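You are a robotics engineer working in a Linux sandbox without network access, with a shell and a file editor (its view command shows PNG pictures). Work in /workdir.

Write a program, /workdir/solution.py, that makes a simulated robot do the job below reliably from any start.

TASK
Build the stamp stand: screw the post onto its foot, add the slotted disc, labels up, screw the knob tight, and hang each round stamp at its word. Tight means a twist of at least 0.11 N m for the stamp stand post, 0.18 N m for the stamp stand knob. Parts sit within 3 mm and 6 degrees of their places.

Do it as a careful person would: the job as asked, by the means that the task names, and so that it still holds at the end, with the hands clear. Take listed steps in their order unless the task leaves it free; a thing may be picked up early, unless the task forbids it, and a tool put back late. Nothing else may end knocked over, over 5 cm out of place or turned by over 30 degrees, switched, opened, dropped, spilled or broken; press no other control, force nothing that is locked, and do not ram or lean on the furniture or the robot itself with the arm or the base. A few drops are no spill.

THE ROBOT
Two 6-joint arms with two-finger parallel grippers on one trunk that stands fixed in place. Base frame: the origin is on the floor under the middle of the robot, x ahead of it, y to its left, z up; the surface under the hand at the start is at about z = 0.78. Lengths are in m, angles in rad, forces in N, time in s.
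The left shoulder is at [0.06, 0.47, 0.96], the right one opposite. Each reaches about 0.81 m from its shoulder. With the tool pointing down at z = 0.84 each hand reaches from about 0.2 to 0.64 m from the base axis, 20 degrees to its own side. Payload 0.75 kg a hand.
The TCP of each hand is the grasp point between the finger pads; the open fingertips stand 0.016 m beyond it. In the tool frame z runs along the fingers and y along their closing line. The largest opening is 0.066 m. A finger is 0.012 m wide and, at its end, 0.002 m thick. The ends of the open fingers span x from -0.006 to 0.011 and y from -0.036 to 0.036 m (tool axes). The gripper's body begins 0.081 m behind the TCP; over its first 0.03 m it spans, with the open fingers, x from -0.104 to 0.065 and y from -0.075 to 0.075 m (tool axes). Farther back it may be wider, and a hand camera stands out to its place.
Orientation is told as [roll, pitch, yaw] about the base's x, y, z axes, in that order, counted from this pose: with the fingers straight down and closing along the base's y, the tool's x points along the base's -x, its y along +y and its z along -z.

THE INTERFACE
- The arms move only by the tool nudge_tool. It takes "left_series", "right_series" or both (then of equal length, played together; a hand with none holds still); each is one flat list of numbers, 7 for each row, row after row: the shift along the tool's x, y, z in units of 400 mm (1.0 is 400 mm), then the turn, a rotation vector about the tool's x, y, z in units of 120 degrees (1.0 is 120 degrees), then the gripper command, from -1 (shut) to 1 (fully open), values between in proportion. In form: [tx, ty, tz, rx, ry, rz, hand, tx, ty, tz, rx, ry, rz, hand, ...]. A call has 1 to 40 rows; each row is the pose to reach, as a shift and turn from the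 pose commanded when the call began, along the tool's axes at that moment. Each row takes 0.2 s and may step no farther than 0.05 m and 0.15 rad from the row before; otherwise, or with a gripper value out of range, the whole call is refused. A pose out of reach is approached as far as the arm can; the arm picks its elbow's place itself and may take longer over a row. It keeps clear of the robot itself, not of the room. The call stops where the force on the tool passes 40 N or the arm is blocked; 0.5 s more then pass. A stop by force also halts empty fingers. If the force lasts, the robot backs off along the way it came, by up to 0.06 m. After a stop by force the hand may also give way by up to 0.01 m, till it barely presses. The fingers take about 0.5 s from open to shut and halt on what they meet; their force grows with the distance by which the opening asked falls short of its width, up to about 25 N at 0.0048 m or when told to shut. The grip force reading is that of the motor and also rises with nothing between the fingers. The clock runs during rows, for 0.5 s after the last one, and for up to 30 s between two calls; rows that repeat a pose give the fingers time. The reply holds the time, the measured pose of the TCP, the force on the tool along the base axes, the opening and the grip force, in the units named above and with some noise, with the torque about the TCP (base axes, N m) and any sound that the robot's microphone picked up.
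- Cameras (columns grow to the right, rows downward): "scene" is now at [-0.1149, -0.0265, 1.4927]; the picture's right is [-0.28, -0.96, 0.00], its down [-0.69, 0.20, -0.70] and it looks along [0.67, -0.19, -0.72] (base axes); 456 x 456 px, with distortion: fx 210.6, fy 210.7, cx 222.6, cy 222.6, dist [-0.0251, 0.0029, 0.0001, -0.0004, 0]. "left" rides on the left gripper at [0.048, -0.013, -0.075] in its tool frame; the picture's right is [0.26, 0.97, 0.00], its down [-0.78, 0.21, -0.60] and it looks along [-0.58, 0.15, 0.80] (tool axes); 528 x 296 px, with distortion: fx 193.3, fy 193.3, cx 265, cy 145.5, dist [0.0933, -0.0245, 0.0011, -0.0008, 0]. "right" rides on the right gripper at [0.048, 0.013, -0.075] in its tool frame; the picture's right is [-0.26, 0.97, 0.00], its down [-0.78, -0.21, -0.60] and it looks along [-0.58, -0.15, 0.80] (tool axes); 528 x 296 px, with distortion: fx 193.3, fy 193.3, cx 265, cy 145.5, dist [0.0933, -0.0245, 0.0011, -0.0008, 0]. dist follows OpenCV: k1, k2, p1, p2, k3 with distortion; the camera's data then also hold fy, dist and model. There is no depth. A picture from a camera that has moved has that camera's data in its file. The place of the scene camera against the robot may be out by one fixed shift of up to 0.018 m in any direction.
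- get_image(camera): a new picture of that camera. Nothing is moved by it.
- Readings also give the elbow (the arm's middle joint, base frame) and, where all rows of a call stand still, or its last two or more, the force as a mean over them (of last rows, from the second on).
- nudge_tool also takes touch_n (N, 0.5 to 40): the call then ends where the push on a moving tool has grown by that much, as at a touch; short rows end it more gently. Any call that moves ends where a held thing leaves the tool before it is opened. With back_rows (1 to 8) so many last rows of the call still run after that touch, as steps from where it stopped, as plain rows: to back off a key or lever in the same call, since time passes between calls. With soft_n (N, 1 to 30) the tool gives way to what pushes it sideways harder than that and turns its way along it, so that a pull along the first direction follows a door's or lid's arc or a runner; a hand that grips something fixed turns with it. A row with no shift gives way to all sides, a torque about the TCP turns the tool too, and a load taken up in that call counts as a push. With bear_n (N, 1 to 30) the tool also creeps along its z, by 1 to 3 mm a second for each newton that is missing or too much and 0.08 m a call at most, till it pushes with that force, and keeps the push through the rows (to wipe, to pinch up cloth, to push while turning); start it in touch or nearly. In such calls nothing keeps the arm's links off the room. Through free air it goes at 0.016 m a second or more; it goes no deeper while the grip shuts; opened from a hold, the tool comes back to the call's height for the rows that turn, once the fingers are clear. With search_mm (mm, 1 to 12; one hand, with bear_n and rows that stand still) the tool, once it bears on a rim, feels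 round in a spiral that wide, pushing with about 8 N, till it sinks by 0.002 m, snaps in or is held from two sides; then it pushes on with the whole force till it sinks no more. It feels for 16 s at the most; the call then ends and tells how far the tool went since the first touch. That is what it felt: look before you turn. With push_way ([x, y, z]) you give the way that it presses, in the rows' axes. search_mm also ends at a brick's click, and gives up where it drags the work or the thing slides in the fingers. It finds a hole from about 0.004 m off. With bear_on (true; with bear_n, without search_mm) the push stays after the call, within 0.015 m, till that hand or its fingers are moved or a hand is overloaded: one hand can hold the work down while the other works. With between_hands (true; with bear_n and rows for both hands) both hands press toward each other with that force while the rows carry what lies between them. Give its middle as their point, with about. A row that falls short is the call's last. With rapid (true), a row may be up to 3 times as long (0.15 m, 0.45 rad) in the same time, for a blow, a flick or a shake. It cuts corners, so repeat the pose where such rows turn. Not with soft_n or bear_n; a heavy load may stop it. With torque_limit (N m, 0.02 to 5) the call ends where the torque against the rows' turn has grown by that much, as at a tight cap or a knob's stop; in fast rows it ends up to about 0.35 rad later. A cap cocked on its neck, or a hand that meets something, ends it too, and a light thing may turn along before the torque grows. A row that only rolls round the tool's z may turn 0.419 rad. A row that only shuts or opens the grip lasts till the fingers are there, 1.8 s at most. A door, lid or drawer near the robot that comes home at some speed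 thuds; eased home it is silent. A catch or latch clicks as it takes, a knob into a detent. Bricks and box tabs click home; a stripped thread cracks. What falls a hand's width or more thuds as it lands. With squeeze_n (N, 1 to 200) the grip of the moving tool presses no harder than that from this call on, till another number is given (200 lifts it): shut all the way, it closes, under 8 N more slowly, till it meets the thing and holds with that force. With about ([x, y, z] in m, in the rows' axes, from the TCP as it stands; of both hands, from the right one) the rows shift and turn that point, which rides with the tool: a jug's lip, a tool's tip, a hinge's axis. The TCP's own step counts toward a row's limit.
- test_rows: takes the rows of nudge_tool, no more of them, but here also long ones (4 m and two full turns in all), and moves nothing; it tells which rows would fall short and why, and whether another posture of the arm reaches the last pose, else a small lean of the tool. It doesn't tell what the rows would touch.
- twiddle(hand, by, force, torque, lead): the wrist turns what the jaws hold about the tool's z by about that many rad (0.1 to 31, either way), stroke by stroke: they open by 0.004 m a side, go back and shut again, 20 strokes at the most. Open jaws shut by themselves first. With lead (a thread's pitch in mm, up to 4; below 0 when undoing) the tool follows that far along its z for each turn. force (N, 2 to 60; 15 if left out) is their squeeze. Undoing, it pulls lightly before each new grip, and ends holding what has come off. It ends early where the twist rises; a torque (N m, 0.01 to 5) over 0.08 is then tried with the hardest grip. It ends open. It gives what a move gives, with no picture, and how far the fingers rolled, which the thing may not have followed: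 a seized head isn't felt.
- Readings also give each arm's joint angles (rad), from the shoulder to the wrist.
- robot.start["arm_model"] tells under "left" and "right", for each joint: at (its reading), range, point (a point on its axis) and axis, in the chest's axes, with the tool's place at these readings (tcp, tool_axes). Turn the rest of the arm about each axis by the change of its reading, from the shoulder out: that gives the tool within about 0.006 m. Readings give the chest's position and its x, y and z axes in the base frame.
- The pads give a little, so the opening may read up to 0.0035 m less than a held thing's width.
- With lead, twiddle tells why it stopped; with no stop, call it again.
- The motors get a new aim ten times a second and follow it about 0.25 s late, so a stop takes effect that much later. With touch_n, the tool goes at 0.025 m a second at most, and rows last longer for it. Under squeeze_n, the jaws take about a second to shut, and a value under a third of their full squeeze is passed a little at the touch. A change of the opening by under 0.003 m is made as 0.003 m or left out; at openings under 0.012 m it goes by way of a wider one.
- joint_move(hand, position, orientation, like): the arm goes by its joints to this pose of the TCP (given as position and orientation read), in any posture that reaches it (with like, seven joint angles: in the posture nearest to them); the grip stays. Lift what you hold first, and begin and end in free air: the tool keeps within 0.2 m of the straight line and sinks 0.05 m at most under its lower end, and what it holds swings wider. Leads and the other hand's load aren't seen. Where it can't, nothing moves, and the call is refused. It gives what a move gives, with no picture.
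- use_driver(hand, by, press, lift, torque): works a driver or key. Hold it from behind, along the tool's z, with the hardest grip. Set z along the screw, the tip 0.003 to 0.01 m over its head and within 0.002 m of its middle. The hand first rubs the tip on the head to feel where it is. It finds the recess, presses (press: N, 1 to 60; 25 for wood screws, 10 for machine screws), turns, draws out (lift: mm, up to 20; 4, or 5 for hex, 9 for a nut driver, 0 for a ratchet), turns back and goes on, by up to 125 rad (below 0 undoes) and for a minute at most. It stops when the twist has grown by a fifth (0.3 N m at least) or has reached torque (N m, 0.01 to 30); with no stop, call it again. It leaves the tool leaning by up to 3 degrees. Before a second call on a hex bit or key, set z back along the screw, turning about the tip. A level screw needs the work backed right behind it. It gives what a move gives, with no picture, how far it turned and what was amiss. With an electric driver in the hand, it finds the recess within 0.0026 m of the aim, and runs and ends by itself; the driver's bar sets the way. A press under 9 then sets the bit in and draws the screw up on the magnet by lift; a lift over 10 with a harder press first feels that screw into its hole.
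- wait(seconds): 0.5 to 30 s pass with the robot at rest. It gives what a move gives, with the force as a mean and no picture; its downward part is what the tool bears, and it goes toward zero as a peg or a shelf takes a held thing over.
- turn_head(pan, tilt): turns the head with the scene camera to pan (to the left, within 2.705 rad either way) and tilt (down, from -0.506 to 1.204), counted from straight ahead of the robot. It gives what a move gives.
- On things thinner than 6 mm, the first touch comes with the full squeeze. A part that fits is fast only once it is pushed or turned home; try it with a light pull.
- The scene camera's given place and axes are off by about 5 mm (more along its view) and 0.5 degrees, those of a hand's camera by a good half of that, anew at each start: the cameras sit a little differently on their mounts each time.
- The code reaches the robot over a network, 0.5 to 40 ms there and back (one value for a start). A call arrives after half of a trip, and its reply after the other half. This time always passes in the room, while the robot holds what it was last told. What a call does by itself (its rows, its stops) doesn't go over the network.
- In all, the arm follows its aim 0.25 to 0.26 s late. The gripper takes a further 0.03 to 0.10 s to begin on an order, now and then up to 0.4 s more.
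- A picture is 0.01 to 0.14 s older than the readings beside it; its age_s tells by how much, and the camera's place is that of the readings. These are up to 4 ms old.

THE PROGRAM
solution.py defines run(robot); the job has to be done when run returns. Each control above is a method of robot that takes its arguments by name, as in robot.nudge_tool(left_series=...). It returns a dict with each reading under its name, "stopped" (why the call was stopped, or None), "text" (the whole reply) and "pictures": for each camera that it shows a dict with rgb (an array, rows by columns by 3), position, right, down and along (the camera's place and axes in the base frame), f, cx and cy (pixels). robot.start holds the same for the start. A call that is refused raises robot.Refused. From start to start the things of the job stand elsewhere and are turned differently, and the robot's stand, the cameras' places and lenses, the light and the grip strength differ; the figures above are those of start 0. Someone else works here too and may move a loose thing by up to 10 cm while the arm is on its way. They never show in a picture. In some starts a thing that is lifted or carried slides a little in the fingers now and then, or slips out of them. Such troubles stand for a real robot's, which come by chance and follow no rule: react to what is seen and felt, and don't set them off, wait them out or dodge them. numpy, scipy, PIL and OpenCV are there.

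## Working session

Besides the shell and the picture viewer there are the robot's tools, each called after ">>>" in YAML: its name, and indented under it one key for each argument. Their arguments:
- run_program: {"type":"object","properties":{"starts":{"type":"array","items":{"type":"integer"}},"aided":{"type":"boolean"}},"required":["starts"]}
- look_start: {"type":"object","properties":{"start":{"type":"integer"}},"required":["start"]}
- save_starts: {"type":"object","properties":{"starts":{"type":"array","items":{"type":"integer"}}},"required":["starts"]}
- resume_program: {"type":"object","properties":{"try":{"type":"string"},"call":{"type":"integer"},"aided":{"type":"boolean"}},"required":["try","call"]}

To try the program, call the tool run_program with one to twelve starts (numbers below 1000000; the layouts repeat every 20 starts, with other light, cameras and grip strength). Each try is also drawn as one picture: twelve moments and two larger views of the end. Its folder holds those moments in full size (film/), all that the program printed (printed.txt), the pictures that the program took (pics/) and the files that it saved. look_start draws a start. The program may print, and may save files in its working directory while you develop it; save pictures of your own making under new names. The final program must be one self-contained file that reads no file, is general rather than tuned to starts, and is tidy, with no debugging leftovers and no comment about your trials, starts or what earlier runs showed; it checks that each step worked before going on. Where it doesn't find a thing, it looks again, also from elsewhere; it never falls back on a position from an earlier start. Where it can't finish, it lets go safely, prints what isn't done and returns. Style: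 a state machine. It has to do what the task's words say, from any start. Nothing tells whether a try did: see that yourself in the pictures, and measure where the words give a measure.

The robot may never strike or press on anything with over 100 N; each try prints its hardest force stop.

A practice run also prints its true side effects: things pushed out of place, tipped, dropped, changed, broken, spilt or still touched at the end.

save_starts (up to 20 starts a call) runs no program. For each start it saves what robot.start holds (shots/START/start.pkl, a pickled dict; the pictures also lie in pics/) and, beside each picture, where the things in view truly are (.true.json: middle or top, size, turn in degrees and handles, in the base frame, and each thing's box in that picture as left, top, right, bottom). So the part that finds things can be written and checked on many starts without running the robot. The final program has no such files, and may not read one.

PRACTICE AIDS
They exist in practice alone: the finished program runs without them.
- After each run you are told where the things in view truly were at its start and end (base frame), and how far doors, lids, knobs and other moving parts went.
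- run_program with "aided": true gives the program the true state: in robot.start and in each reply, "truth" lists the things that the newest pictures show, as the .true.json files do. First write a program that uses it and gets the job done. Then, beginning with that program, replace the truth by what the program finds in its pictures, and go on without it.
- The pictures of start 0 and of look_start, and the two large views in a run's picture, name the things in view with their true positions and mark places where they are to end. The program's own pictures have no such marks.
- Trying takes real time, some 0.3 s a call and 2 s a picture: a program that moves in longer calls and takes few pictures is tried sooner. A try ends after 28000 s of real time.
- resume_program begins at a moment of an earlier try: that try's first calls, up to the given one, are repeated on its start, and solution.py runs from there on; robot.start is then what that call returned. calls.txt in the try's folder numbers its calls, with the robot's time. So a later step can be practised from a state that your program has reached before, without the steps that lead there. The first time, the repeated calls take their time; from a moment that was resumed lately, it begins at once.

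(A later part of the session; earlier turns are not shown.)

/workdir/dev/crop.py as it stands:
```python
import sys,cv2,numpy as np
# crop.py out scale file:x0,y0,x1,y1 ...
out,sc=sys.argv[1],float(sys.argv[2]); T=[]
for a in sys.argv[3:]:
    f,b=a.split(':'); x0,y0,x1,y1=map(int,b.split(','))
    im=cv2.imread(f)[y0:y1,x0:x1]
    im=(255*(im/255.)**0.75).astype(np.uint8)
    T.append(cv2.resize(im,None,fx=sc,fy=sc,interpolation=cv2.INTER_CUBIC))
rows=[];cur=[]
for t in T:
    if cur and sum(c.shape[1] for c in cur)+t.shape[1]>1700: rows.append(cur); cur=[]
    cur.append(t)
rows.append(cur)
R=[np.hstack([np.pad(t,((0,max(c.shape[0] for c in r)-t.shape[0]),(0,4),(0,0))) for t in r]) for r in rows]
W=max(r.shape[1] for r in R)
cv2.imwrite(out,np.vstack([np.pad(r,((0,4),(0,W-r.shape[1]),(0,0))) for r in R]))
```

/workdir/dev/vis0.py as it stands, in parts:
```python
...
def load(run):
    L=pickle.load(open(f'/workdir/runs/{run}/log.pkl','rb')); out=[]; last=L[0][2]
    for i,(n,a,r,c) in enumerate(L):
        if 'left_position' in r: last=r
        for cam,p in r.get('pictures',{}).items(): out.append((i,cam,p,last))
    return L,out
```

```bash
cd /workdir; cat dev/t5.py; cat tab.py; python3 -c "
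import json
d=json.load(open('shots/0/pics/000_scene.true.json'))
print(json.dumps(d)[:3500])"
```

```text
from fit0 import *
from scipy.optimize import least_squares
np.set_printoptions(precision=1,suppress=True,linewidth=220)
out=pickle.load(open('discobs.pkl','rb'))
def torques(k,q):
    M,ax,pt=k.chain(q)
    ms=[(0.8,(pt[1]+pt[2])/2,1),(0.4,pt[2]*.6+pt[4]*.4,2),(0.4,pt[3]*.4+pt[4]*.6,3),(0.12,pt[4]*.6+pt[5]*.4,4),(0.65,M[:3,3]-0.10*M[:3,2]-0.01*M[:3,0],5)]
    tau=np.zeros(6)
    for m,p,l in ms:
        for j in range(l+1): tau[j]+=ax[j]@np.cross(p-pt[j],[0,0,-9.81*m])
    return tau
for run,(st,c,yaw,obs) in out.items():
    k=Kin(st,'right'); v=View(st['pictures']['right'])
    qs=[k.ik(meas(r,'right'),joints(r,'right')) for i,O,H,C,r in obs]
    taus=[torques(k,q) for q in qs]
    X0=inv(meas(st,'right'))@v.C
    W0=obs[0][3]@obs[0][1]; y0=np.arctan2(W0[1,0],W0[0,0])
    def errs(x):
        x=x*1e-3
        X=step(x[:6])@X0; W=T(rv([0,0,y0+x[8]]),[c[0]+x[6],c[1]+x[7],0.78]); E=[]
        for q,tau,(i,O,H,C,r) in zip(qs,taus,obs):
            Cm=k.fk(q+x[9:15]+x[15:21]*tau)@X
            D=inv(O)@inv(Cm)@W; E.append(np.r_[D[:3,3],logr(D[:3,:3])])
        return np.array(E)
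    sig=np.r_[[3]*3,[6]*3,.4,.4,100,[30]*6,[1e-3,20,20,50,50,1e-3]]
    def fun(x): return np.r_[(errs(x)/[.0004,.0004,.0004,.003,.003,.002]).ravel(),x/sig]
    s=least_squares(fun,np.zeros(21),loss='soft_l1'); x=s.x
    print(run,'hand-eye',x[:6],'W',x[6:9],'off',x[9:15],'comp',x[16:20])
    E=errs(x)*1000
    if run in sys.argv:
        for e,q,t in zip(E,qs,taus): print('   ',e,np.round(q,2).tolist(),np.round(t,2).tolist())
    print('   rms',np.sqrt((E**2).mean(0)))
import json,pickle,numpy as np
for s in range(20):
    th={}
    for c in ['scene','left','right']:
        for t in json.load(open(f'shots/{s}/pics/000_{c}.true.json'))['things']:
            th[t['name']+(str(t['centre']) if t['name']=='rubber stamp' else '')]=t
    d=pickle.load(open(f'shots/{s}/start.pkl','rb'))
    print('==',s,d['left_position'],d['right_position'],d['head pan, tilt'] if 'head pan, tilt' in d else '',d['chest position'])
    for n,t in th.items():
        if 'stand' in n or 'disc' in n or 'rubber' in n: print('  ',t['name'],t['centre'],t['size'],t['yaw'],t['tilt'],t['foot_top_z'])
    print('  ',[(n.split()[0],t['centre'][:2]) for n,t in th.items() if n.endswith(' stamp') ], set(tuple(t['size']) for n,t in th.items() if n.endswith(' stamp')))
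    print('  other',[n for n in th if not('stamp' in n or 'disc' in n)])
{"time_s": 0.0, "things": [{"name": "stamp stand foot", "centre": [0.334, -0.17, 0.797], "size": [0.112, 0.112, 0.034], "yaw": 91.0, "tilt": 0, "foot_top_z": [0.78, 0.814], "box": [214, 251, 243, 277]}, {"name": "slotted disc", "centre": [0.351, -0.49, 0.79], "size": [0.168, 0.167, 0.02], "yaw": -37.0, "tilt": 0, "foot_top_z": [0.78, 0.8], "box": [279, 228, 320, 259]}, {"name": "void stamp", "centre": [0.305, -0.077, 0.814], "size": [0.028, 0.028, 0.069], "yaw": -112.0, "tilt": 0, "foot_top_z": [0.78, 0.849], "box": [203, 264, 210, 281]}, {"name": "rush stamp", "centre": [0.382, -0.266, 0.814], "size": [0.028, 0.028, 0.069], "yaw": -115.0, "tilt": 0, "foot_top_z": [0.78, 0.849], "box": [243, 237, 251, 252]}, {"name": "due stamp", "centre": [0.387, 0.038, 0.814], "size": [0.028, 0.028, 0.069], "yaw": -161.0, "tilt": 0, "foot_top_z": [0.78, 0.849], "box": [167, 254, 177, 270]}, {"name": "posted stamp", "centre": [0.268, -0.319, 0.814], "size": [0.028, 0.028, 0.069], "yaw": -77.0, "tilt": 0, "foot_top_z": [0.78, 0.849], "box": [267, 256, 276, 272]}, {"name": "sent stamp", "centre": [0.383, -0.026, 0.814], "size": [0.028, 0.028, 0.069], "yaw": -148.0, "tilt": 0, "foot_top_z": [0.78, 0.849], "box": [184, 250, 193, 266]}, {"name": "copy stamp", "centre": [0.46, -0.331, 0.814], "size": [0.028, 0.028, 0.069], "yaw": -96.0, "tilt": 0, "foot_top_z": [0.78, 0.849], "box": [251, 220, 258, 235]}, {"name": "audit stamp", "centre": [0.268, 0.042, 0.814], "size": [0.028, 0.028, 0.069], "yaw": -114.0, "tilt": 0, "foot_top_z": [0.78, 0.849], "box": [169, 283, 180, 298]}, {"name": "draft stamp", "centre": [0.366, -0.321, 0.814], "size": [0.028, 0.028, 0.069], "yaw": -105.0, "tilt": 0, "foot_top_z": [0.78, 0.849], "box":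 [257, 237, 265, 252]}, {"name": "final stamp", "centre": [0.309, -0.013, 0.814], "size": [0.028, 0.028, 0.069], "yaw": -56.0, "tilt": 0, "foot_top_z": [0.78, 0.849], "box": [183, 268, 193, 284]}, {"name": "credit stamp", "centre": [0.328, 0.072, 0.814], "size": [0.028, 0.028, 0.069], "yaw": 27.0, "tilt": 0, "foot_top_z": [0.78, 0.849], "box": [158, 269, 170, 285]}, {"name": "stamp stand post", "centre": [0.356, 0.121, 0.838], "size": [0.02, 0.02, 0.116], "yaw": -62.0, "tilt": 0, "foot_top_z": [0.78, 0.896], "box": [142, 260, 154, 282]}, {"name": "stamp stand knob", "centre": [0.305, 0.129, 0.789], "size": [0.03, 0.03, 0.018], "yaw": -114.0, "tilt": 0, "foot_top_z": [0.78, 0.798], "box": [145, 286, 154, 296]}, {"name": "rubber stamp", "centre": [0.54, -0.34, 0.817], "size": [0.06, 0.03, 0.075], "yaw": -90.0, "tilt": 0, "foot_top_z": [0.78, 0.855], "box": [243, 207, 257, 223]}, {"name": "rubber stamp", "centre": [0.54, -0.26, 0.817], "size": [0.06, 0.03, 0.075], "yaw": -94.0, "tilt": 0, "foot_top_z": [0.78, 0.855], "box": [227, 210, 241, 227]}]}
```

```bash
cd /workdir; ls start0/pics v; python3 tab.py | head -40; cat runs/006_start0/calls.txt | head -30
```

```text
start0/pics:
000_left.json
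000_left.png
000_right.json
000_right.png
000_scene.json
000_scene.png

v:
a.png
b.png
f1420.png
f14t0.png
f2020.png
f20t0.png
m0.png
m1.png
r.png
== 0 [0.2899, 0.0077, 1.0371] [0.3448, -0.33, 1.0433] [-0.281, 0.798] [-0.0, 0.0001, 0.96]
   stamp stand foot [0.334, -0.17, 0.797] [0.112, 0.112, 0.034] 91.0 0 [0.78, 0.814]
   slotted disc [0.351, -0.49, 0.79] [0.168, 0.167, 0.02] -37.0 0 [0.78, 0.8]
   stamp stand post [0.356, 0.121, 0.838] [0.02, 0.02, 0.116] -62.0 0 [0.78, 0.896]
   stamp stand knob [0.305, 0.129, 0.789] [0.03, 0.03, 0.018] -114.0 0 [0.78, 0.798]
   rubber stamp [0.54, -0.34, 0.817] [0.06, 0.03, 0.075] -90.0 0 [0.78, 0.855]
   rubber stamp [0.54, -0.26, 0.817] [0.06, 0.03, 0.075] -94.0 0 [0.78, 0.855]
   [('void', [0.305, -0.077]), ('rush', [0.382, -0.266]), ('due', [0.387, 0.038]), ('posted', [0.268, -0.319]), ('sent', [0.383, -0.026]), ('copy', [0.46, -0.331]), ('audit', [0.268, 0.042]), ('draft', [0.366, -0.321]), ('final', [0.309, -0.013]), ('credit', [0.328, 0.072])] {(0.028, 0.028, 0.069)}
  other []
== 1 [0.2893, -0.0224, 0.9921] [0.3489, -0.4142, 1.0655] [-0.353, 0.949] [0.0003, 0.0001, 0.9599]
   stamp stand foot [0.395, -0.201, 0.797] [0.112, 0.112, 0.034] -86.0 0 [0.78, 0.814]
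   slotted disc [0.359, -0.538, 0.79] [0.168, 0.167, 0.02] 153.0 0 [0.78, 0.8]
   stamp stand post [0.363, 0.108, 0.838] [0.02, 0.02, 0.116] -92.0 0 [0.78, 0.896]
   stamp stand knob [0.305, 0.105, 0.789] [0.03, 0.03, 0.018] -85.0 0 [0.78, 0.798]
   rubber stamp [0.54, -0.39, 0.817] [0.06, 0.03, 0.075] -90.0 0 [0.78, 0.855]
   [('void', [0.255, -0.18]), ('rush', [0.4, -0.319]), ('due', [0.324, -0.021]), ('posted', [0.288, -0.328]), ('sent', [0.388, -0.096]), ('copy', [0.441, -0.381]), ('audit', [0.275, -0.038]), ('draft', [0.277, -0.235]), ('final', [0.332, -0.096]), ('credit', [0.263, 0.022])] {(0.028, 0.028, 0.069)}
  other ['seal embosser lever']
== 2 [0.352, 0.0376, 0.9911] [0.3454, -0.35, 1.0739] [-0.325, 0.735] [0.0001, 0.0001, 0.96]
   stamp stand foot [0.443, -0.199, 0.797] [0.112, 0.112, 0.034] -92.0 0 [0.78, 0.814]
   slotted disc [0.416, -0.49, 0.79] [0.168, 0.167, 0.02] -36.0 0 [0.78, 0.8]
   stamp stand post [0.507, 0.08, 0.838] [0.02, 0.02, 0.116] -94.0 0 [0.78, 0.896]
   stamp stand knob [0.38, 0.144, 0.789] [0.03, 0.03, 0.018] -7.0 0 [0.78, 0.798]
   [('void', [0.376, -0.08]), ('rush', [0.339, -0.248]), ('due', [0.43, -0.075]), ('posted', [0.328, -0.302]), ('sent', [0.507, -0.069]), ('copy', [0.512, -0.304]), ('audit', [0.345, -0.03]), ('draft', [0.382, -0.325]), ('final', [0.336, -0.158]), ('credit', [0.495, 0.004])] {(0.028, 0.028, 0.069)}
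  other ['seal embosser lever', 'seal embosser']
== 3 [0.2902, -0.0047, 0.9923] [0.4027, -0.4395, 1.094] [-0.318, 1.07] [-0.0, -0.0001, 0.9602]
   stamp stand foot [0.364, -0.153, 0.797] [0.112, 0.112, 0.034] -111.0 0 [0.78, 0.814]
   slotted disc [0.362, -0.456, 0.79] [0.168, 0.167, 0.02] -32.0 0 [0.78, 0.8]
   stamp stand post [0.373, 0.102, 0.838] [0.02, 0.02, 0.116] -99.0 0 [0.78, 0.896]
   stamp stand knob [0.414, 0.213, 0.789] [0.03, 0.03, 0.018] 122.0 0 [0.78, 0.798]
   rubber stamp [0.54, -0.34, 0.817] [0.06, 0.03, 0.075] -90.0 0 [0.78, 0.855]
   [('void', [0.321, -0.046]), ('rush', [0.395, -0.305]), ('due', [0.454, 0.002]), ('posted', [0.277, -0.304]), ('sent', [0.375, -0.02]), ('copy', [0.46, -0.274]), ('audit', [0.251, -0.086]), ('draft', [0.258, -0.218]), ('final', [0.294, 0.051]), ('credit', [0.42, 0.069])] {(0.028, 0.028, 0.069)}
  other ['seal embosser lever']
== 4 [0.3524, 0.0315, 0.9914] [0.4365, -0.4003, 1.0204] [-0.246, 0.74] [0.0001, 0.0001, 0.9598]
   stamp stand foot [0.437, -0.196, 0.797] [0.112, 0.112, 0.034] -46.0 0 [0.78, 0.814]
   slotted disc [0.463, -0.513, 0.79] [0.168, 0.167, 0.02] -167.0 0 [0.78, 0.8]
   stamp stand post [0.518, 0.078, 0.838] [0.02, 0.02, 0.116] -98.0 0 [0.78, 0.896]
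   stamp stand knob [0.459, 0.101, 0.789] [0.03, 0.03, 0.018] -104.0 0 [0.78, 0.798]
   rubber stamp [0.64, -0.34, 0.817] [0.06, 0.03, 0.075] -90.0 0 [0.78, 0.855]
   [('void', [0.351, -0.047]), ('rush', [0.462, -0.372]), ('due', [0.551, 0.026]), ('posted', [0.38, -0.33]), ('sent', [0.492, -0.034]), ('copy', [0.529, -0.345]), ('audit', [0.37, 0.054]), ('draft', [0.428, -0.326]), ('final', [0.425, -0.032]), ('credit', [0.427, 0.019])] {(0.028, 0.028, 0.069)}
  other ['blunt pencil']
1 1.9 s nudge_tool
2 3.6 s joint_move
3 5.4 s joint_move
4 6.4 s nudge_tool
5 6.4 s get_image
6 6.4 s get_image
7 8.3 s nudge_tool
8 8.4 s get_image
9 10.3 s nudge_tool
10 10.3 s get_image
11 10.4 s get_image
12 12.3 s nudge_tool
13 12.3 s get_image
14 14.3 s nudge_tool
15 14.3 s get_image
16 19.8 s nudge_tool
17 19.9 s get_image
18 22.4 s nudge_tool
19 22.4 s test_rows
20 22.5 s test_rows
21 22.5 s test_rows
22 22.5 s test_rows
23 22.6 s test_rows
24 24.3 s nudge_tool
25 26.2 s nudge_tool
26 26.2 s get_image
27 27.6 s nudge_tool
28 27.7 s get_image
29 29.5 s nudge_tool
30 29.5 s get_imageTraceback (most recent call last):
  File "/workdir/tab.py", line 11, in <module>
    print('  ',[(n.split()[0],t['centre'][:2]) for n,t in th.items() if n.endswith(' stamp') ], set(tuple(t['size']) for n,t in th.items() if n.endswith(' stamp')))
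    ~~~~~^^^^^^^^^^^^^^^^^^^^^^^^^^^^^^^^^^^^^^^^^^^^^^^^^^^^^^^^^^^^^^^^^^^^^^^^^^^^^^^^^^^^^^^^^^^^^^^^^^^^^^^^^^^^^^^^^^^^^^^^^^^^^^^^^^^^^^^^^^^^^^^^^^^^^^^^^^^
BrokenPipeError: [Errno 32] Broken pipe
```

View /workdir/start0/pics/000_scene.png

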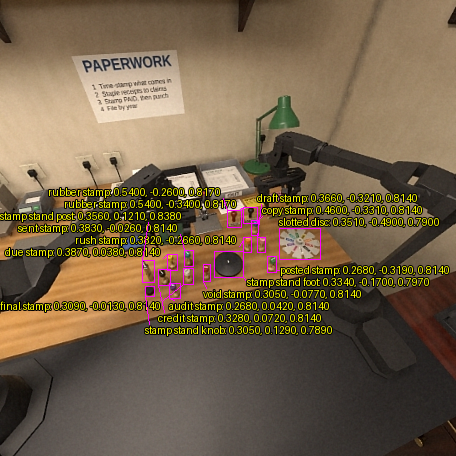

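View /workdir/start0/pics/000_right.png

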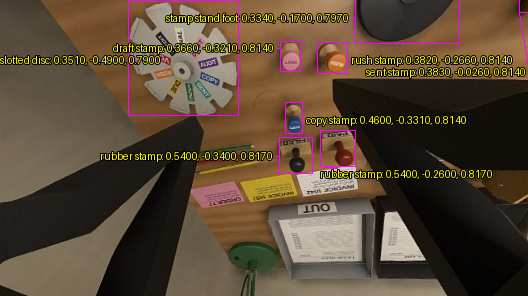

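```bash
cd /workdir; ls runs/005_start4/pics | grep png | tr '\n' ' '; echo; ls runs/006_start0/pics | grep png| tr '\n' ' '; cat dev/mont.py; cat dev/t8.py | head -40; python3 - <<'E'
import pickle,numpy as np
np.set_printoptions(precision=4,suppress=True)
d=pickle.load(open('shots/0/start.pkl','rb'))
print(d.keys())
for h in('left','right'):
    for k,v in d['arm_model'][h].items(): print(h,k,np.array(v).tolist())
E
```

```text
000_left.png 000_right.png 000_scene.png 002_left.png 003_scene.png 005_right.png 007_right.png 010_right.png 012_right.png 015_right.png 017_right.png 020_right.png 022_right.png 025_right.png 027_right.png 029_right.png 032_right.png 034_right.png 036_right.png 039_right.png 041_right.png 043_right.png 045_right.png 048_right.png 051_right.png 053_right.png 056_right.png 058_right.png 061_right.png 063_right.png 065_right.png 067_right.png 070_right.png 072_right.png 074_right.png 078_left.png 080_left.png 083_left.png 085_left.png 087_left.png 089_left.png 092_left.png 094_left.png 096_left.png 098_left.png 101_left.png 103_left.png 105_left.png 107_left.png 110_left.png 
000_left.png 000_right.png 000_scene.png 006_left.png 007_scene.png 009_left.png 011_left.png 012_scene.png 014_left.png 016_left.png 019_left.png 029_right.png 031_right.png 033_right.png 036_right.png 038_right.png 040_right.png 043_right.png 045_right.png 047_right.png import sys,glob,cv2,numpy as np,os
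# mont.py out cols scale files...
out,cols,sc=sys.argv[1],int(sys.argv[2]),float(sys.argv[3])
T=[]
for f in sys.argv[4:]:
    im=cv2.imread(f)
    if im.shape[:2]!=(296,528):
        s=min(296/im.shape[0],528/im.shape[1]); im=cv2.resize(im,None,fx=s,fy=s,interpolation=cv2.INTER_AREA); z=np.zeros((296,528,3),np.uint8); z[:im.shape[0],:im.shape[1]]=im[:296,:528]; im=z
    im=cv2.resize(im,None,fx=sc,fy=sc,interpolation=cv2.INTER_CUBIC)
    cv2.putText(im,os.path.basename(f)[:-4],(5,im.shape[0]-8),0,0.6,(0,255,255),1); T.append(im)
while len(T)%cols: T.append(T[0]*0)
cv2.imwrite(out,np.vstack([np.hstack(T[i:i+cols]) for i in range(0,len(T),cols)]))
from fit0 import *
L,P=load('006_start0')
def rect(v,o,ex,ez,xr,zr,s,C=None,gam=0.6,grid=0.01):
    xs=np.arange(*xr,s); zs=np.arange(*zr,s); X,Z=np.meshgrid(xs,zs)
    im=v.at(v.proj(o+X[...,None]*ex+Z[...,None]*ez,C)).clip(0,255)
    im=(255*(im/255)**gam).astype(np.uint8)[...,::-1].copy()
    for x in np.arange(np.ceil(xr[0]/grid),xr[1]/grid):
        u=int(round((x*grid-xr[0])/s)); im[::3,min(u,im.shape[1]-1)]=(0,0,255) if x==0 else (0,120,0)
    for z in np.arange(np.ceil(zr[0]/grid),zr[1]/grid):
        u=int(round((z*grid-zr[0])/s)); im[min(u,im.shape[0]-1),::3]=(0,0,255) if z==0 else (0,120,0)
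    return im
if __name__=='__main__':
    Lp=[p for p in P if p[1]=='left']; T_=[]
    for k,ax in [(1,0),(3,1),(5,0)]:
        i,c,p,r=Lp[k]; M=meas(r,'right'); v=View(p)
        T_.append(rect(v,M[:3,3],M[:3,ax],M[:3,2],(-.14,.14),(-.22,.04),0.0005,grid=0.02))
    cv2.imwrite('../v/a.png',np.hstack(T_))
dict_keys(['stopped', 'text', 'time_s', 'left_position', 'left_orientation', 'left_ft_force', 'left_moment', 'left_opening', 'left_finger_force', 'left_joint angles', 'left_elbow', 'right_position', 'right_orientation', 'right_ft_force', 'right_moment', 'right_opening', 'right_finger_force', 'right_joint angles', 'right_elbow', 'chest position', 'chest axes', 'head pan, tilt', 'pictures', 'arm_model'])
left at [1.10916, 0.64752, 0.0, 0.67579, 0.00035, 1.83399, 1.10654]
left range [[-3.05433, 3.05433], [-1.81514, 1.22173], [0.0, 0.0], [0.03491, 3.10669], [-3.05433, 3.05433], [-1.8326, 2.19911], [-3.05433, 3.05433]]
left point [[0.06, 0.47, -0.0481], [0.06, 0.47, 0.0], [0.06, 0.47, 0.0], [0.1617, 0.2654, 0.2033], [0.2481, 0.0918, 0.2523], [0.2913, 0.005, 0.2768], [0.2905, 0.0065, 0.1721]]
left axis [[0.0, 0.0, -1.0], [0.8954, 0.4454, 0.0], [0.0, 0.0, 0.0], [0.8954, 0.4454, 0.0], [-0.4318, 0.8681, -0.2449], [0.8954, 0.4453, -0.0003], [0.0072, -0.0139, 0.9999]]
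left slides [False, False, False, False, False, False, False]
left tcp [0.2899, 0.0078, 0.0771]
left tool_axes [[-1.0, 0.0018, 0.0065], [0.0019, 0.9999, 0.0139], [-0.0064, 0.0139, -0.9999]]
right at [0.45658, -0.13073, 0.0, 1.77535, 0.00052, 1.50692, 0.45466]
right range [[-3.05433, 3.05433], [-1.81514, 1.22173], [0.0, 0.0], [0.03491, 3.10669], [-3.05433, 3.05433], [-1.8326, 2.19911], [-3.05433, 3.05433]]
right point [[0.06, -0.47, -0.048], [0.06, -0.47, 0.0], [0.06, -0.47, 0.0], [0.0779, -0.4612, 0.3052], [0.2569, -0.3733, 0.2904], [0.3464, -0.3293, 0.2831], [0.3455, -0.3297, 0.1783]]
right axis [[0.0, 0.0, 1.0], [-0.4409, 0.8975, 0.0], [0.0, 0.0, 0.0], [-0.4409, 0.8975, 0.0], [0.8951, 0.4397, -0.0738], [-0.4409, 0.8976, 0.0006], [-0.0092, -0.0038, -1.0]]
right slides [False, False, False, False, False, False, False]
right tcp [0.3447, -0.33, 0.0833]
right tool_axes [[-1.0, -0.0011, 0.0084], [-0.0011, 1.0, -0.0038], [-0.0084, -0.0038, -1.0]]
```

```bash
cd /workdir; python3 - <<'E'
import json,pickle,numpy as np,glob
for s in range(20):
    th={}
    for c in ['scene','left','right']:
        for t in json.load(open(f'shots/{s}/pics/000_{c}.true.json'))['things']:
            th[t['name']+(str(t['centre']) if t['name']=='rubber stamp' else '')]=t
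    f=np.array(th['stamp stand foot']['centre'][:2])
    st={n:np.array(t['centre'][:2]) for n,t in th.items() if n.endswith(' stamp')}
    r=sorted(int(1000*np.linalg.norm(p-f)) for p in st.values())
    d=sorted(int(1000*np.linalg.norm(p-[.06,-.47])) for p in st.values())
    job=[t['centre'] for n,t in th.items() if n.endswith(' stamp') or 'stand' in n]
    print(s,len(st),'r',r[:5],'far',d[-5:],'post',int(1000*np.linalg.norm(np.array(th['stamp stand post']['centre'][:2])-[.06,-.47])),'knob',int(1000*np.linalg.norm(np.array(th['stamp stand knob']['centre'][:2])-[.06,-.47])) if 'stamp stand knob' in th else None,'x',min(c[0] for c in job),max(c[0] for c in job),[(n,t['centre'],t['size']) for n,t in th.items() if 'embos' in n or 'punch' in n][:2] if s in(1,2,5,7) else '')
E
```

```text
0 10 r [97, 107, 152, 154, 158] far [520, 549, 552, 604, 604] post 660 knob 647 x 0.268 0.46 Traceback (most recent call last):
  File "<stdin>", line 12, in <module>
KeyError: 'size'
```

```bash
cd /workdir; python3 - <<'E'
import json,pickle,numpy as np,glob
for s in range(20):
    th={}
    for c in ['scene','left','right']:
        for t in json.load(open(f'shots/{s}/pics/000_{c}.true.json'))['things']:
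            th[t['name']+(str(t['centre']) if t['name']=='rubber stamp' else '')]=t
    f=np.array(th['stamp stand foot']['centre'][:2])
    st={n:np.array(t['centre'][:2]) for n,t in th.items() if n.endswith(' stamp')}
    r=sorted(int(1000*np.linalg.norm(p-f)) for p in st.values())
    d=sorted(int(1000*np.linalg.norm(p-[.06,-.47])) for p in st.values())
    job=[t['centre'] for n,t in th.items() if n.endswith(' stamp') or 'stand' in n]
    print(s,len(st),'r',r[:5],'far',d[-4:],'post',int(1000*np.linalg.norm(np.array(th['stamp stand post']['centre'][:2])-[.06,-.47])),'knob',int(1000*np.linalg.norm(np.array(th['stamp stand knob']['centre'][:2])-[.06,-.47])) if 'stamp stand knob' in th else None,'x',min(c[0] for c in job),max(c[0] for c in job))
    if s in(2,): print([t for n,t in th.items() if 'embos' in n or 'punch' in n])
E
rm -f v/a.png; python3 dev/mont.py v/a.png 2 1.25 runs/005_start4/pics/{058,067}_right.png runs/005_start4/pics/{080,089,098,105}_left.png
```

```text
0 10 r [97, 107, 152, 154, 158] far [549, 552, 604, 604] post 660 knob 647 x 0.268 0.46
1 10 r [105, 118, 122, 122, 141] far [482, 497, 520, 532] post 652 knob 625 x 0.255 0.441
2 10 r [114, 114, 124, 125, 136] far [524, 541, 600, 643] post 708 knob 692 x 0.328 0.512
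[{'name': 'seal embosser lever', 'centre': [0.659, 0.01, 0.899], 'handles': [[0.638, 0.01, 0.959]], 'moves': 'turns', 'axis': [0.0, -1.0, 0.0], 'pivot': [0.71, 0.01, 0.83], 'now': -0.0, 'shut_open': [0.0, 50.0], 'box': [479, 153, 512, 181]}, {'name': 'seal embosser', 'centre': [0.645, 0.01, 0.824], 'size': [0.135, 0.19, 0.088], 'yaw': -90.0, 'tilt': 0, 'foot_top_z': [0.78, 0.868], 'box': [434, 154, 502, 183]}]
3 10 r [115, 124, 131, 133, 154] far [549, 571, 614, 648] post 652 knob 769 x 0.251 0.46
4 10 r [130, 145, 164, 171, 172] far [608, 611, 613, 697] post 714 knob 696 x 0.351 0.551
5 10 r [99, 113, 114, 122, 131] far [500, 541, 545, 617] post 705 knob 575 x 0.306 0.518
6 10 r [119, 122, 130, 135, 142] far [536, 561, 593, 635] post 712 knob 725 x 0.243 0.461
7 10 r [121, 127, 147, 160, 170] far [540, 545, 667, 729] post 720 knob 646 x 0.296 0.516
8 10 r [109, 110, 126, 132, 145] far [529, 554, 558, 625] post 602 knob 662 x 0.261 0.458
9 10 r [119, 130, 138, 141, 156] far [537, 539, 580, 615] post 648 knob 642 x 0.243 0.468
10 10 r [112, 114, 138, 143, 144] far [517, 517, 521, 580] post 684 knob 620 x 0.25 0.467
11 10 r [96, 146, 147, 152, 156] far [482, 534, 536, 604] post 593 knob 632 x 0.245 0.455
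12 10 r [123, 127, 128, 149, 164] far [520, 573, 603, 654] post 540 knob 759 x 0.251 0.454
13 10 r [126, 146, 156, 159, 168] far [507, 524, 556, 617] post 636 knob 677 x 0.309 0.51
14 10 r [92, 112, 125, 135, 139] far [481, 481, 533, 540] post 653 knob 553 x 0.258 0.467
15 10 r [109, 119, 121, 136, 142] far [516, 538, 591, 615] post 587 knob 758 x 0.259 0.459
16 10 r [128, 128, 130, 140, 144] far [555, 590, 617, 688] post 724 knob 648 x 0.301 0.519
17 10 r [122, 152, 155, 159, 162] far [518, 584, 612, 629] post 710 knob 668 x 0.242 0.458
18 10 r [116, 121, 129, 134, 136] far [557, 585, 612, 637] post 680 knob 703 x 0.302 0.48
19 10 r [94, 117, 125, 146, 152] far [540, 561, 613, 623] post 633 knob 689 x 0.26 0.47
```

View /workdir/v/a.png

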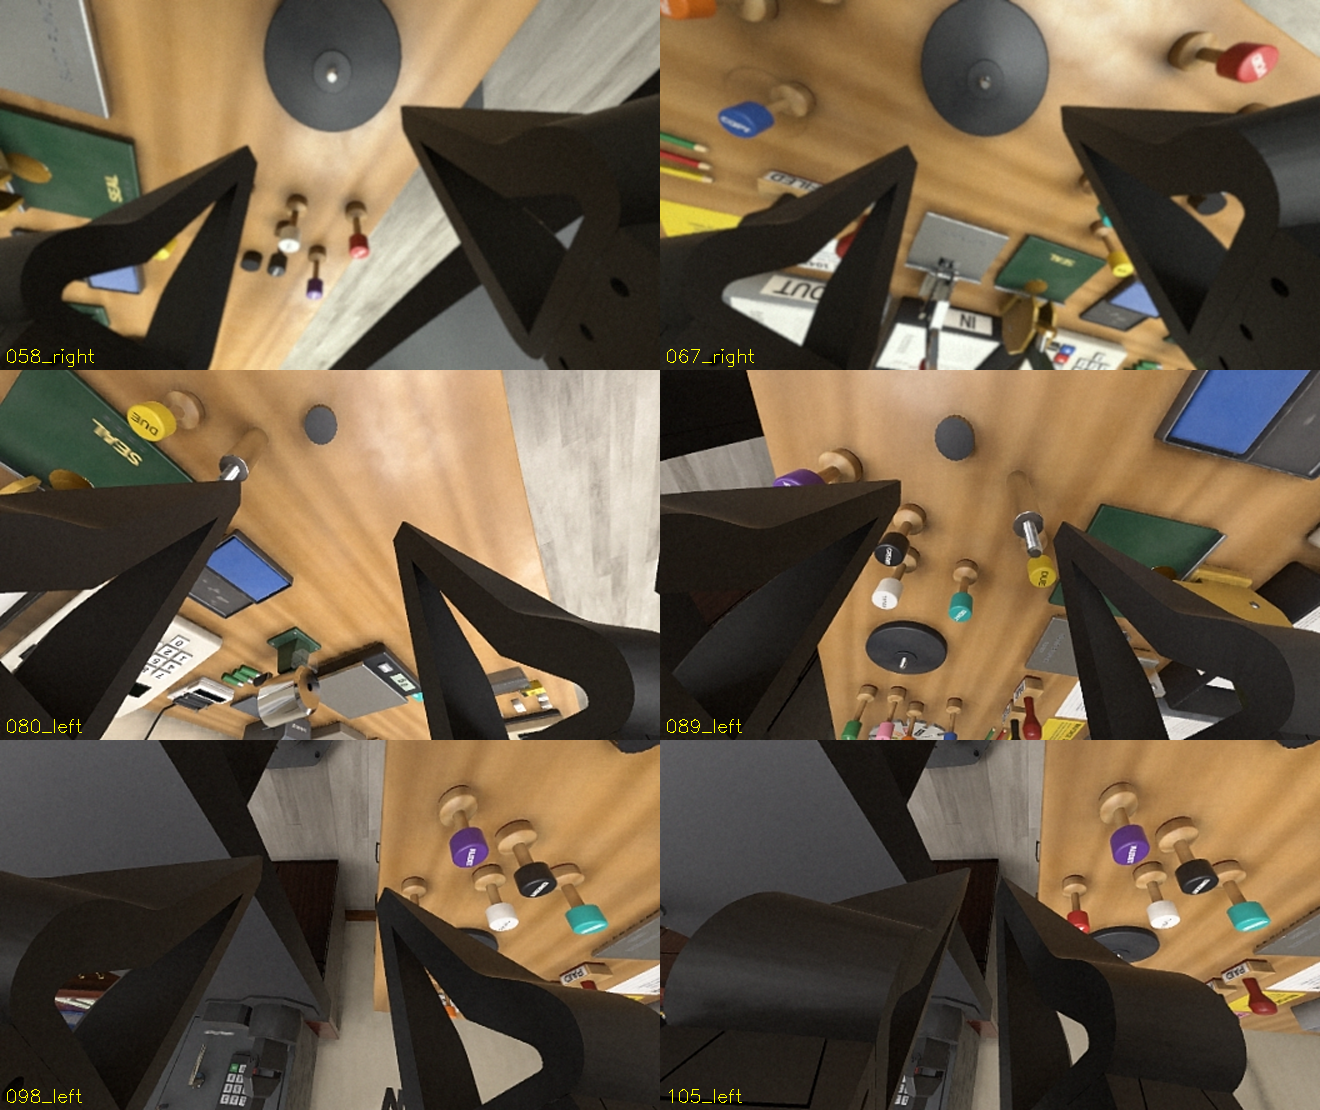

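```bash
mkdir -p /workdir/src; cd /workdir; cat > src/a_base.py <<'E'
"""Builds the stamp stand: post on the foot, slotted disc, knob, and ten stamps at their words.

The parts are found by colour and located by fitting their outlines to the hand cameras'
pictures. The same fits calibrate both arms. A state machine (class Job) does the steps.
"""
import cv2
import numpy as np
from scipy.optimize import linear_sum_assignment

DESK_Z = 0.78
UP = np.array([0.0, 0.0, 1.0])


# ---------------------------------------------------------------- rigid motions

def skew(v):
    return np.array([[0.0, -v[2], v[1]], [v[2], 0.0, -v[0]], [-v[1], v[0], 0.0]])


def rot(vector):
    """Rotation matrix of a rotation vector."""
    return cv2.Rodrigues(np.asarray(vector, float))[0]


def rot_y(angle):
    return rot([0, angle, 0])


def rot_z(angle):
    return rot([0, 0, angle])


def rotvec(R):
    """Rotation vector of a rotation matrix."""
    v = np.array([R[2, 1] - R[1, 2], R[0, 2] - R[2, 0], R[1, 0] - R[0, 1]]) / 2
    return v if np.trace(R) > 2.9999 else cv2.Rodrigues(np.ascontiguousarray(R))[0].ravel()


def frame(R=None, p=(0, 0, 0)):
    M = np.eye(4)
    if R is not None:
        M[:3, :3] = R
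    M[:3, 3] = p
    return M


def inverse(M):
    return frame(M[:3, :3].T, -M[:3, :3].T @ M[:3, 3])


def apply(M, points):
    return points @ M[:3, :3].T + M[:3, 3]


def nudge(x):
    """Frame of a shift x[:3] and a turn x[3:]."""
    return frame(rot(x[3:]), x[:3])


def between(A, B):
    """Shift and turn from frame A to frame B, along A's axes."""
    D = inverse(A) @ B
    return np.r_[D[:3, 3], rotvec(D[:3, :3])]


def shifted(M, by):
    return frame(M[:3, :3], M[:3, 3] + by)


def at_height(M, z):
    return frame(M[:3, :3], [M[0, 3], M[1, 3], z])


def unit(v):
    return v / (np.linalg.norm(v, axis=-1, keepdims=True) + 1e-12)


def wrap(angle):
    return (angle + np.pi) % (2 * np.pi) - np.pi


def turn_onto(a, b):
    """The least rotation that takes the direction a to the direction b."""
    axis = np.cross(a, b)
    return rot(unit(axis) * np.arctan2(np.linalg.norm(axis), a @ b))


def tilt_of(M):
    return np.arccos(np.clip(M[2, 2], -1, 1))


def apart(A, B):
    """Level distance between two frames."""
    return np.linalg.norm(A[:2, 3] - B[:2, 3])


def standing(xy, z=DESK_Z, yaw=0.0):
    return frame(rot_z(yaw), [xy[0], xy[1], z])


def tool_pose(p, yaw, lean=0.0):
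    """Fingers down, the hand's camera looking toward yaw, the fingertips leaning that way."""
    return frame(rot_z(yaw) @ rot_y(np.pi - lean), p)


def blend(A, B, share):
    return A @ nudge(between(A, B) * share)


# ---------------------------------------------------------------- arm geometry

class Linkage:
    """Waist, shoulder, elbow, forearm roll, wrist pitch and wrist roll of one arm."""
    UPPER_ARM = np.array([0.05955, 0.0, 0.3])
    FOREARM = 0.3
    HAND = 0.2
    AXES = (2, 1, 1, 2, 1, 2)
    LOW = np.array([-3.0, -1.7, 0.16, -2.9, 0.15, -2.95])
    HIGH = np.array([3.0, 1.17, 3.0, 2.9, 2.14, 2.95])

    def __init__(self, shoulder):
        self.shoulder = np.array(shoulder, float)

    def chain(self, q):
        """The tool's frame, and each joint's axis and a point on it."""
        links = (0 * UP, self.UPPER_ARM, self.FOREARM * UP, 0 * UP, 0 * UP, self.HAND * UP)
        R, p, axes, points = np.eye(3), self.shoulder, [], []
        for angle, axis, link in zip(q, self.AXES, links):
            axes.append(R[:, axis])
            points.append(p)
            R = R @ (rot_y(angle) if axis == 1 else rot_z(angle))
            p = p + R @ link
        return frame(R, p), np.array(axes), np.array(points)

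    def pose(self, q):
        return self.chain(q)[0]

    def angles(self, M):
        """Joint angles for a tool frame, the elbow up; the arm is stretched if that is too far."""
        w = M[:3, 3] - self.HAND * M[:3, 2] - self.shoulder
        upper, bend = np.linalg.norm(self.UPPER_ARM), np.arctan2(*self.UPPER_ARM[::2])
        cos = (w @ w - upper ** 2 - self.FOREARM ** 2) / (2 * upper * self.FOREARM)
        elbow = np.arccos(np.clip(cos, -1, 1))
        shoulder = np.arctan2(np.hypot(w[0], w[1]), w[2]) - np.arctan2(
            self.FOREARM * np.sin(elbow), upper + self.FOREARM * np.cos(elbow))
        waist = np.arctan2(w[1], w[0])
        W = (rot_z(waist) @ rot_y(shoulder + elbow)).T @ M[:3, :3]
        return np.array([waist, shoulder - bend, elbow + bend, np.arctan2(W[1, 2], W[0, 2]),
                         np.arccos(np.clip(W[2, 2], -1, 1)), np.arctan2(W[2, 1], -W[2, 0])])

    def within_limits(self, q):
        return bool(np.all(q > self.LOW) and np.all(q < self.HIGH) and q[2] > 0.5)

    def heading(self, p):
        return np.arctan2(p[1] - self.shoulder[1], p[0] - self.shoulder[0])


def read_pose(reply, side):
    roll, pitch, yaw = reply[side + "_orientation"]
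    R = rot_z(yaw) @ rot_y(pitch) @ rot([roll, 0, 0]) @ rot_y(np.pi)
    return frame(R, reply[side + "_position"])
E
cat > dev/u1.py <<'E'
import sys,pickle; sys.path.insert(0,'/workdir/src')
from a_base import *
np.set_printoptions(precision=4,suppress=True,linewidth=200)
L=pickle.load(open('/workdir/runs/005_start4/log.pkl','rb'))
for side,sy in(('right',-1),('left',1)):
    k=Linkage([.06,.47*sy,.96]); E=[];B=[]
    last=None
    for n,a,r,c in L:
        if 'left_position' in r:
            last=r
            q=k.angles(read_pose(r,side)); qq=np.array(r[side+'_joint angles'])[[0,1,3,4,5,6]]*([1]*6 if sy<0 else [-1,1,1,-1,1,-1])
            E.append(q-qq)
            assert np.abs(k.pose(q)-read_pose(r,side)).max()<1e-6
        if side in r.get('pictures',{}):
            p=r['pictures'][side]; C=frame(np.array([p['right'],p['down'],p['along']]).T,p['position'])
            X=inverse(read_pose(last,side))@C; B.append(np.r_[X[:3,3],X[:3,:3].ravel()])
    E=np.array(E); print(side,E.mean(0),E.std(0)); B=np.array(B); print(B.mean(0),B.std(0),sep='\n')
r=L[0][2]; print(r['right_position'],r['right_orientation'],r['pictures']['right']['position'],r['pictures']['right']['right'])
E
python3 dev/u1.py; rm -f v/a.png; python3 dev/crop.py v/a.png 3 runs/005_start4/pics/067_right.png:100,60,460,230 runs/005_start4/pics/080_left.png:70,60,430,230
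```

```text
right [ 0.0003 -0.0006 -0.0002 -0.0002  0.      0.0005] [0.0007 0.0006 0.0009 0.001  0.001  0.0012]
[ 0.0489  0.0125 -0.0745 -0.2564 -0.7751 -0.5774  0.9666 -0.2058 -0.153  -0.0003 -0.5973  0.802 ]
[0.0006 0.0006 0.0002 0.0005 0.0004 0.0006 0.0001 0.0006 0.0009 0.0009 0.0006 0.0004]
left [-0.0001 -0.0002 -0.0013 -0.0003  0.0007 -0.0007] [0.0006 0.0018 0.0036 0.0008 0.0022 0.0009]
[ 0.0483 -0.0123 -0.0743  0.2555 -0.7759 -0.5769  0.9668  0.2044  0.1533 -0.001  -0.5969  0.8023]
[0.0004 0.0002 0.0002 0.0005 0.0006 0.0007 0.0001 0.0005 0.0006 0.0006 0.0007 0.0005]
[0.4365, -0.4003, 1.0204] [-0.004, 0.009, 0.002] [ 0.388  -0.388   1.0954] [ 0.2544  0.9671 -0.0054]
```

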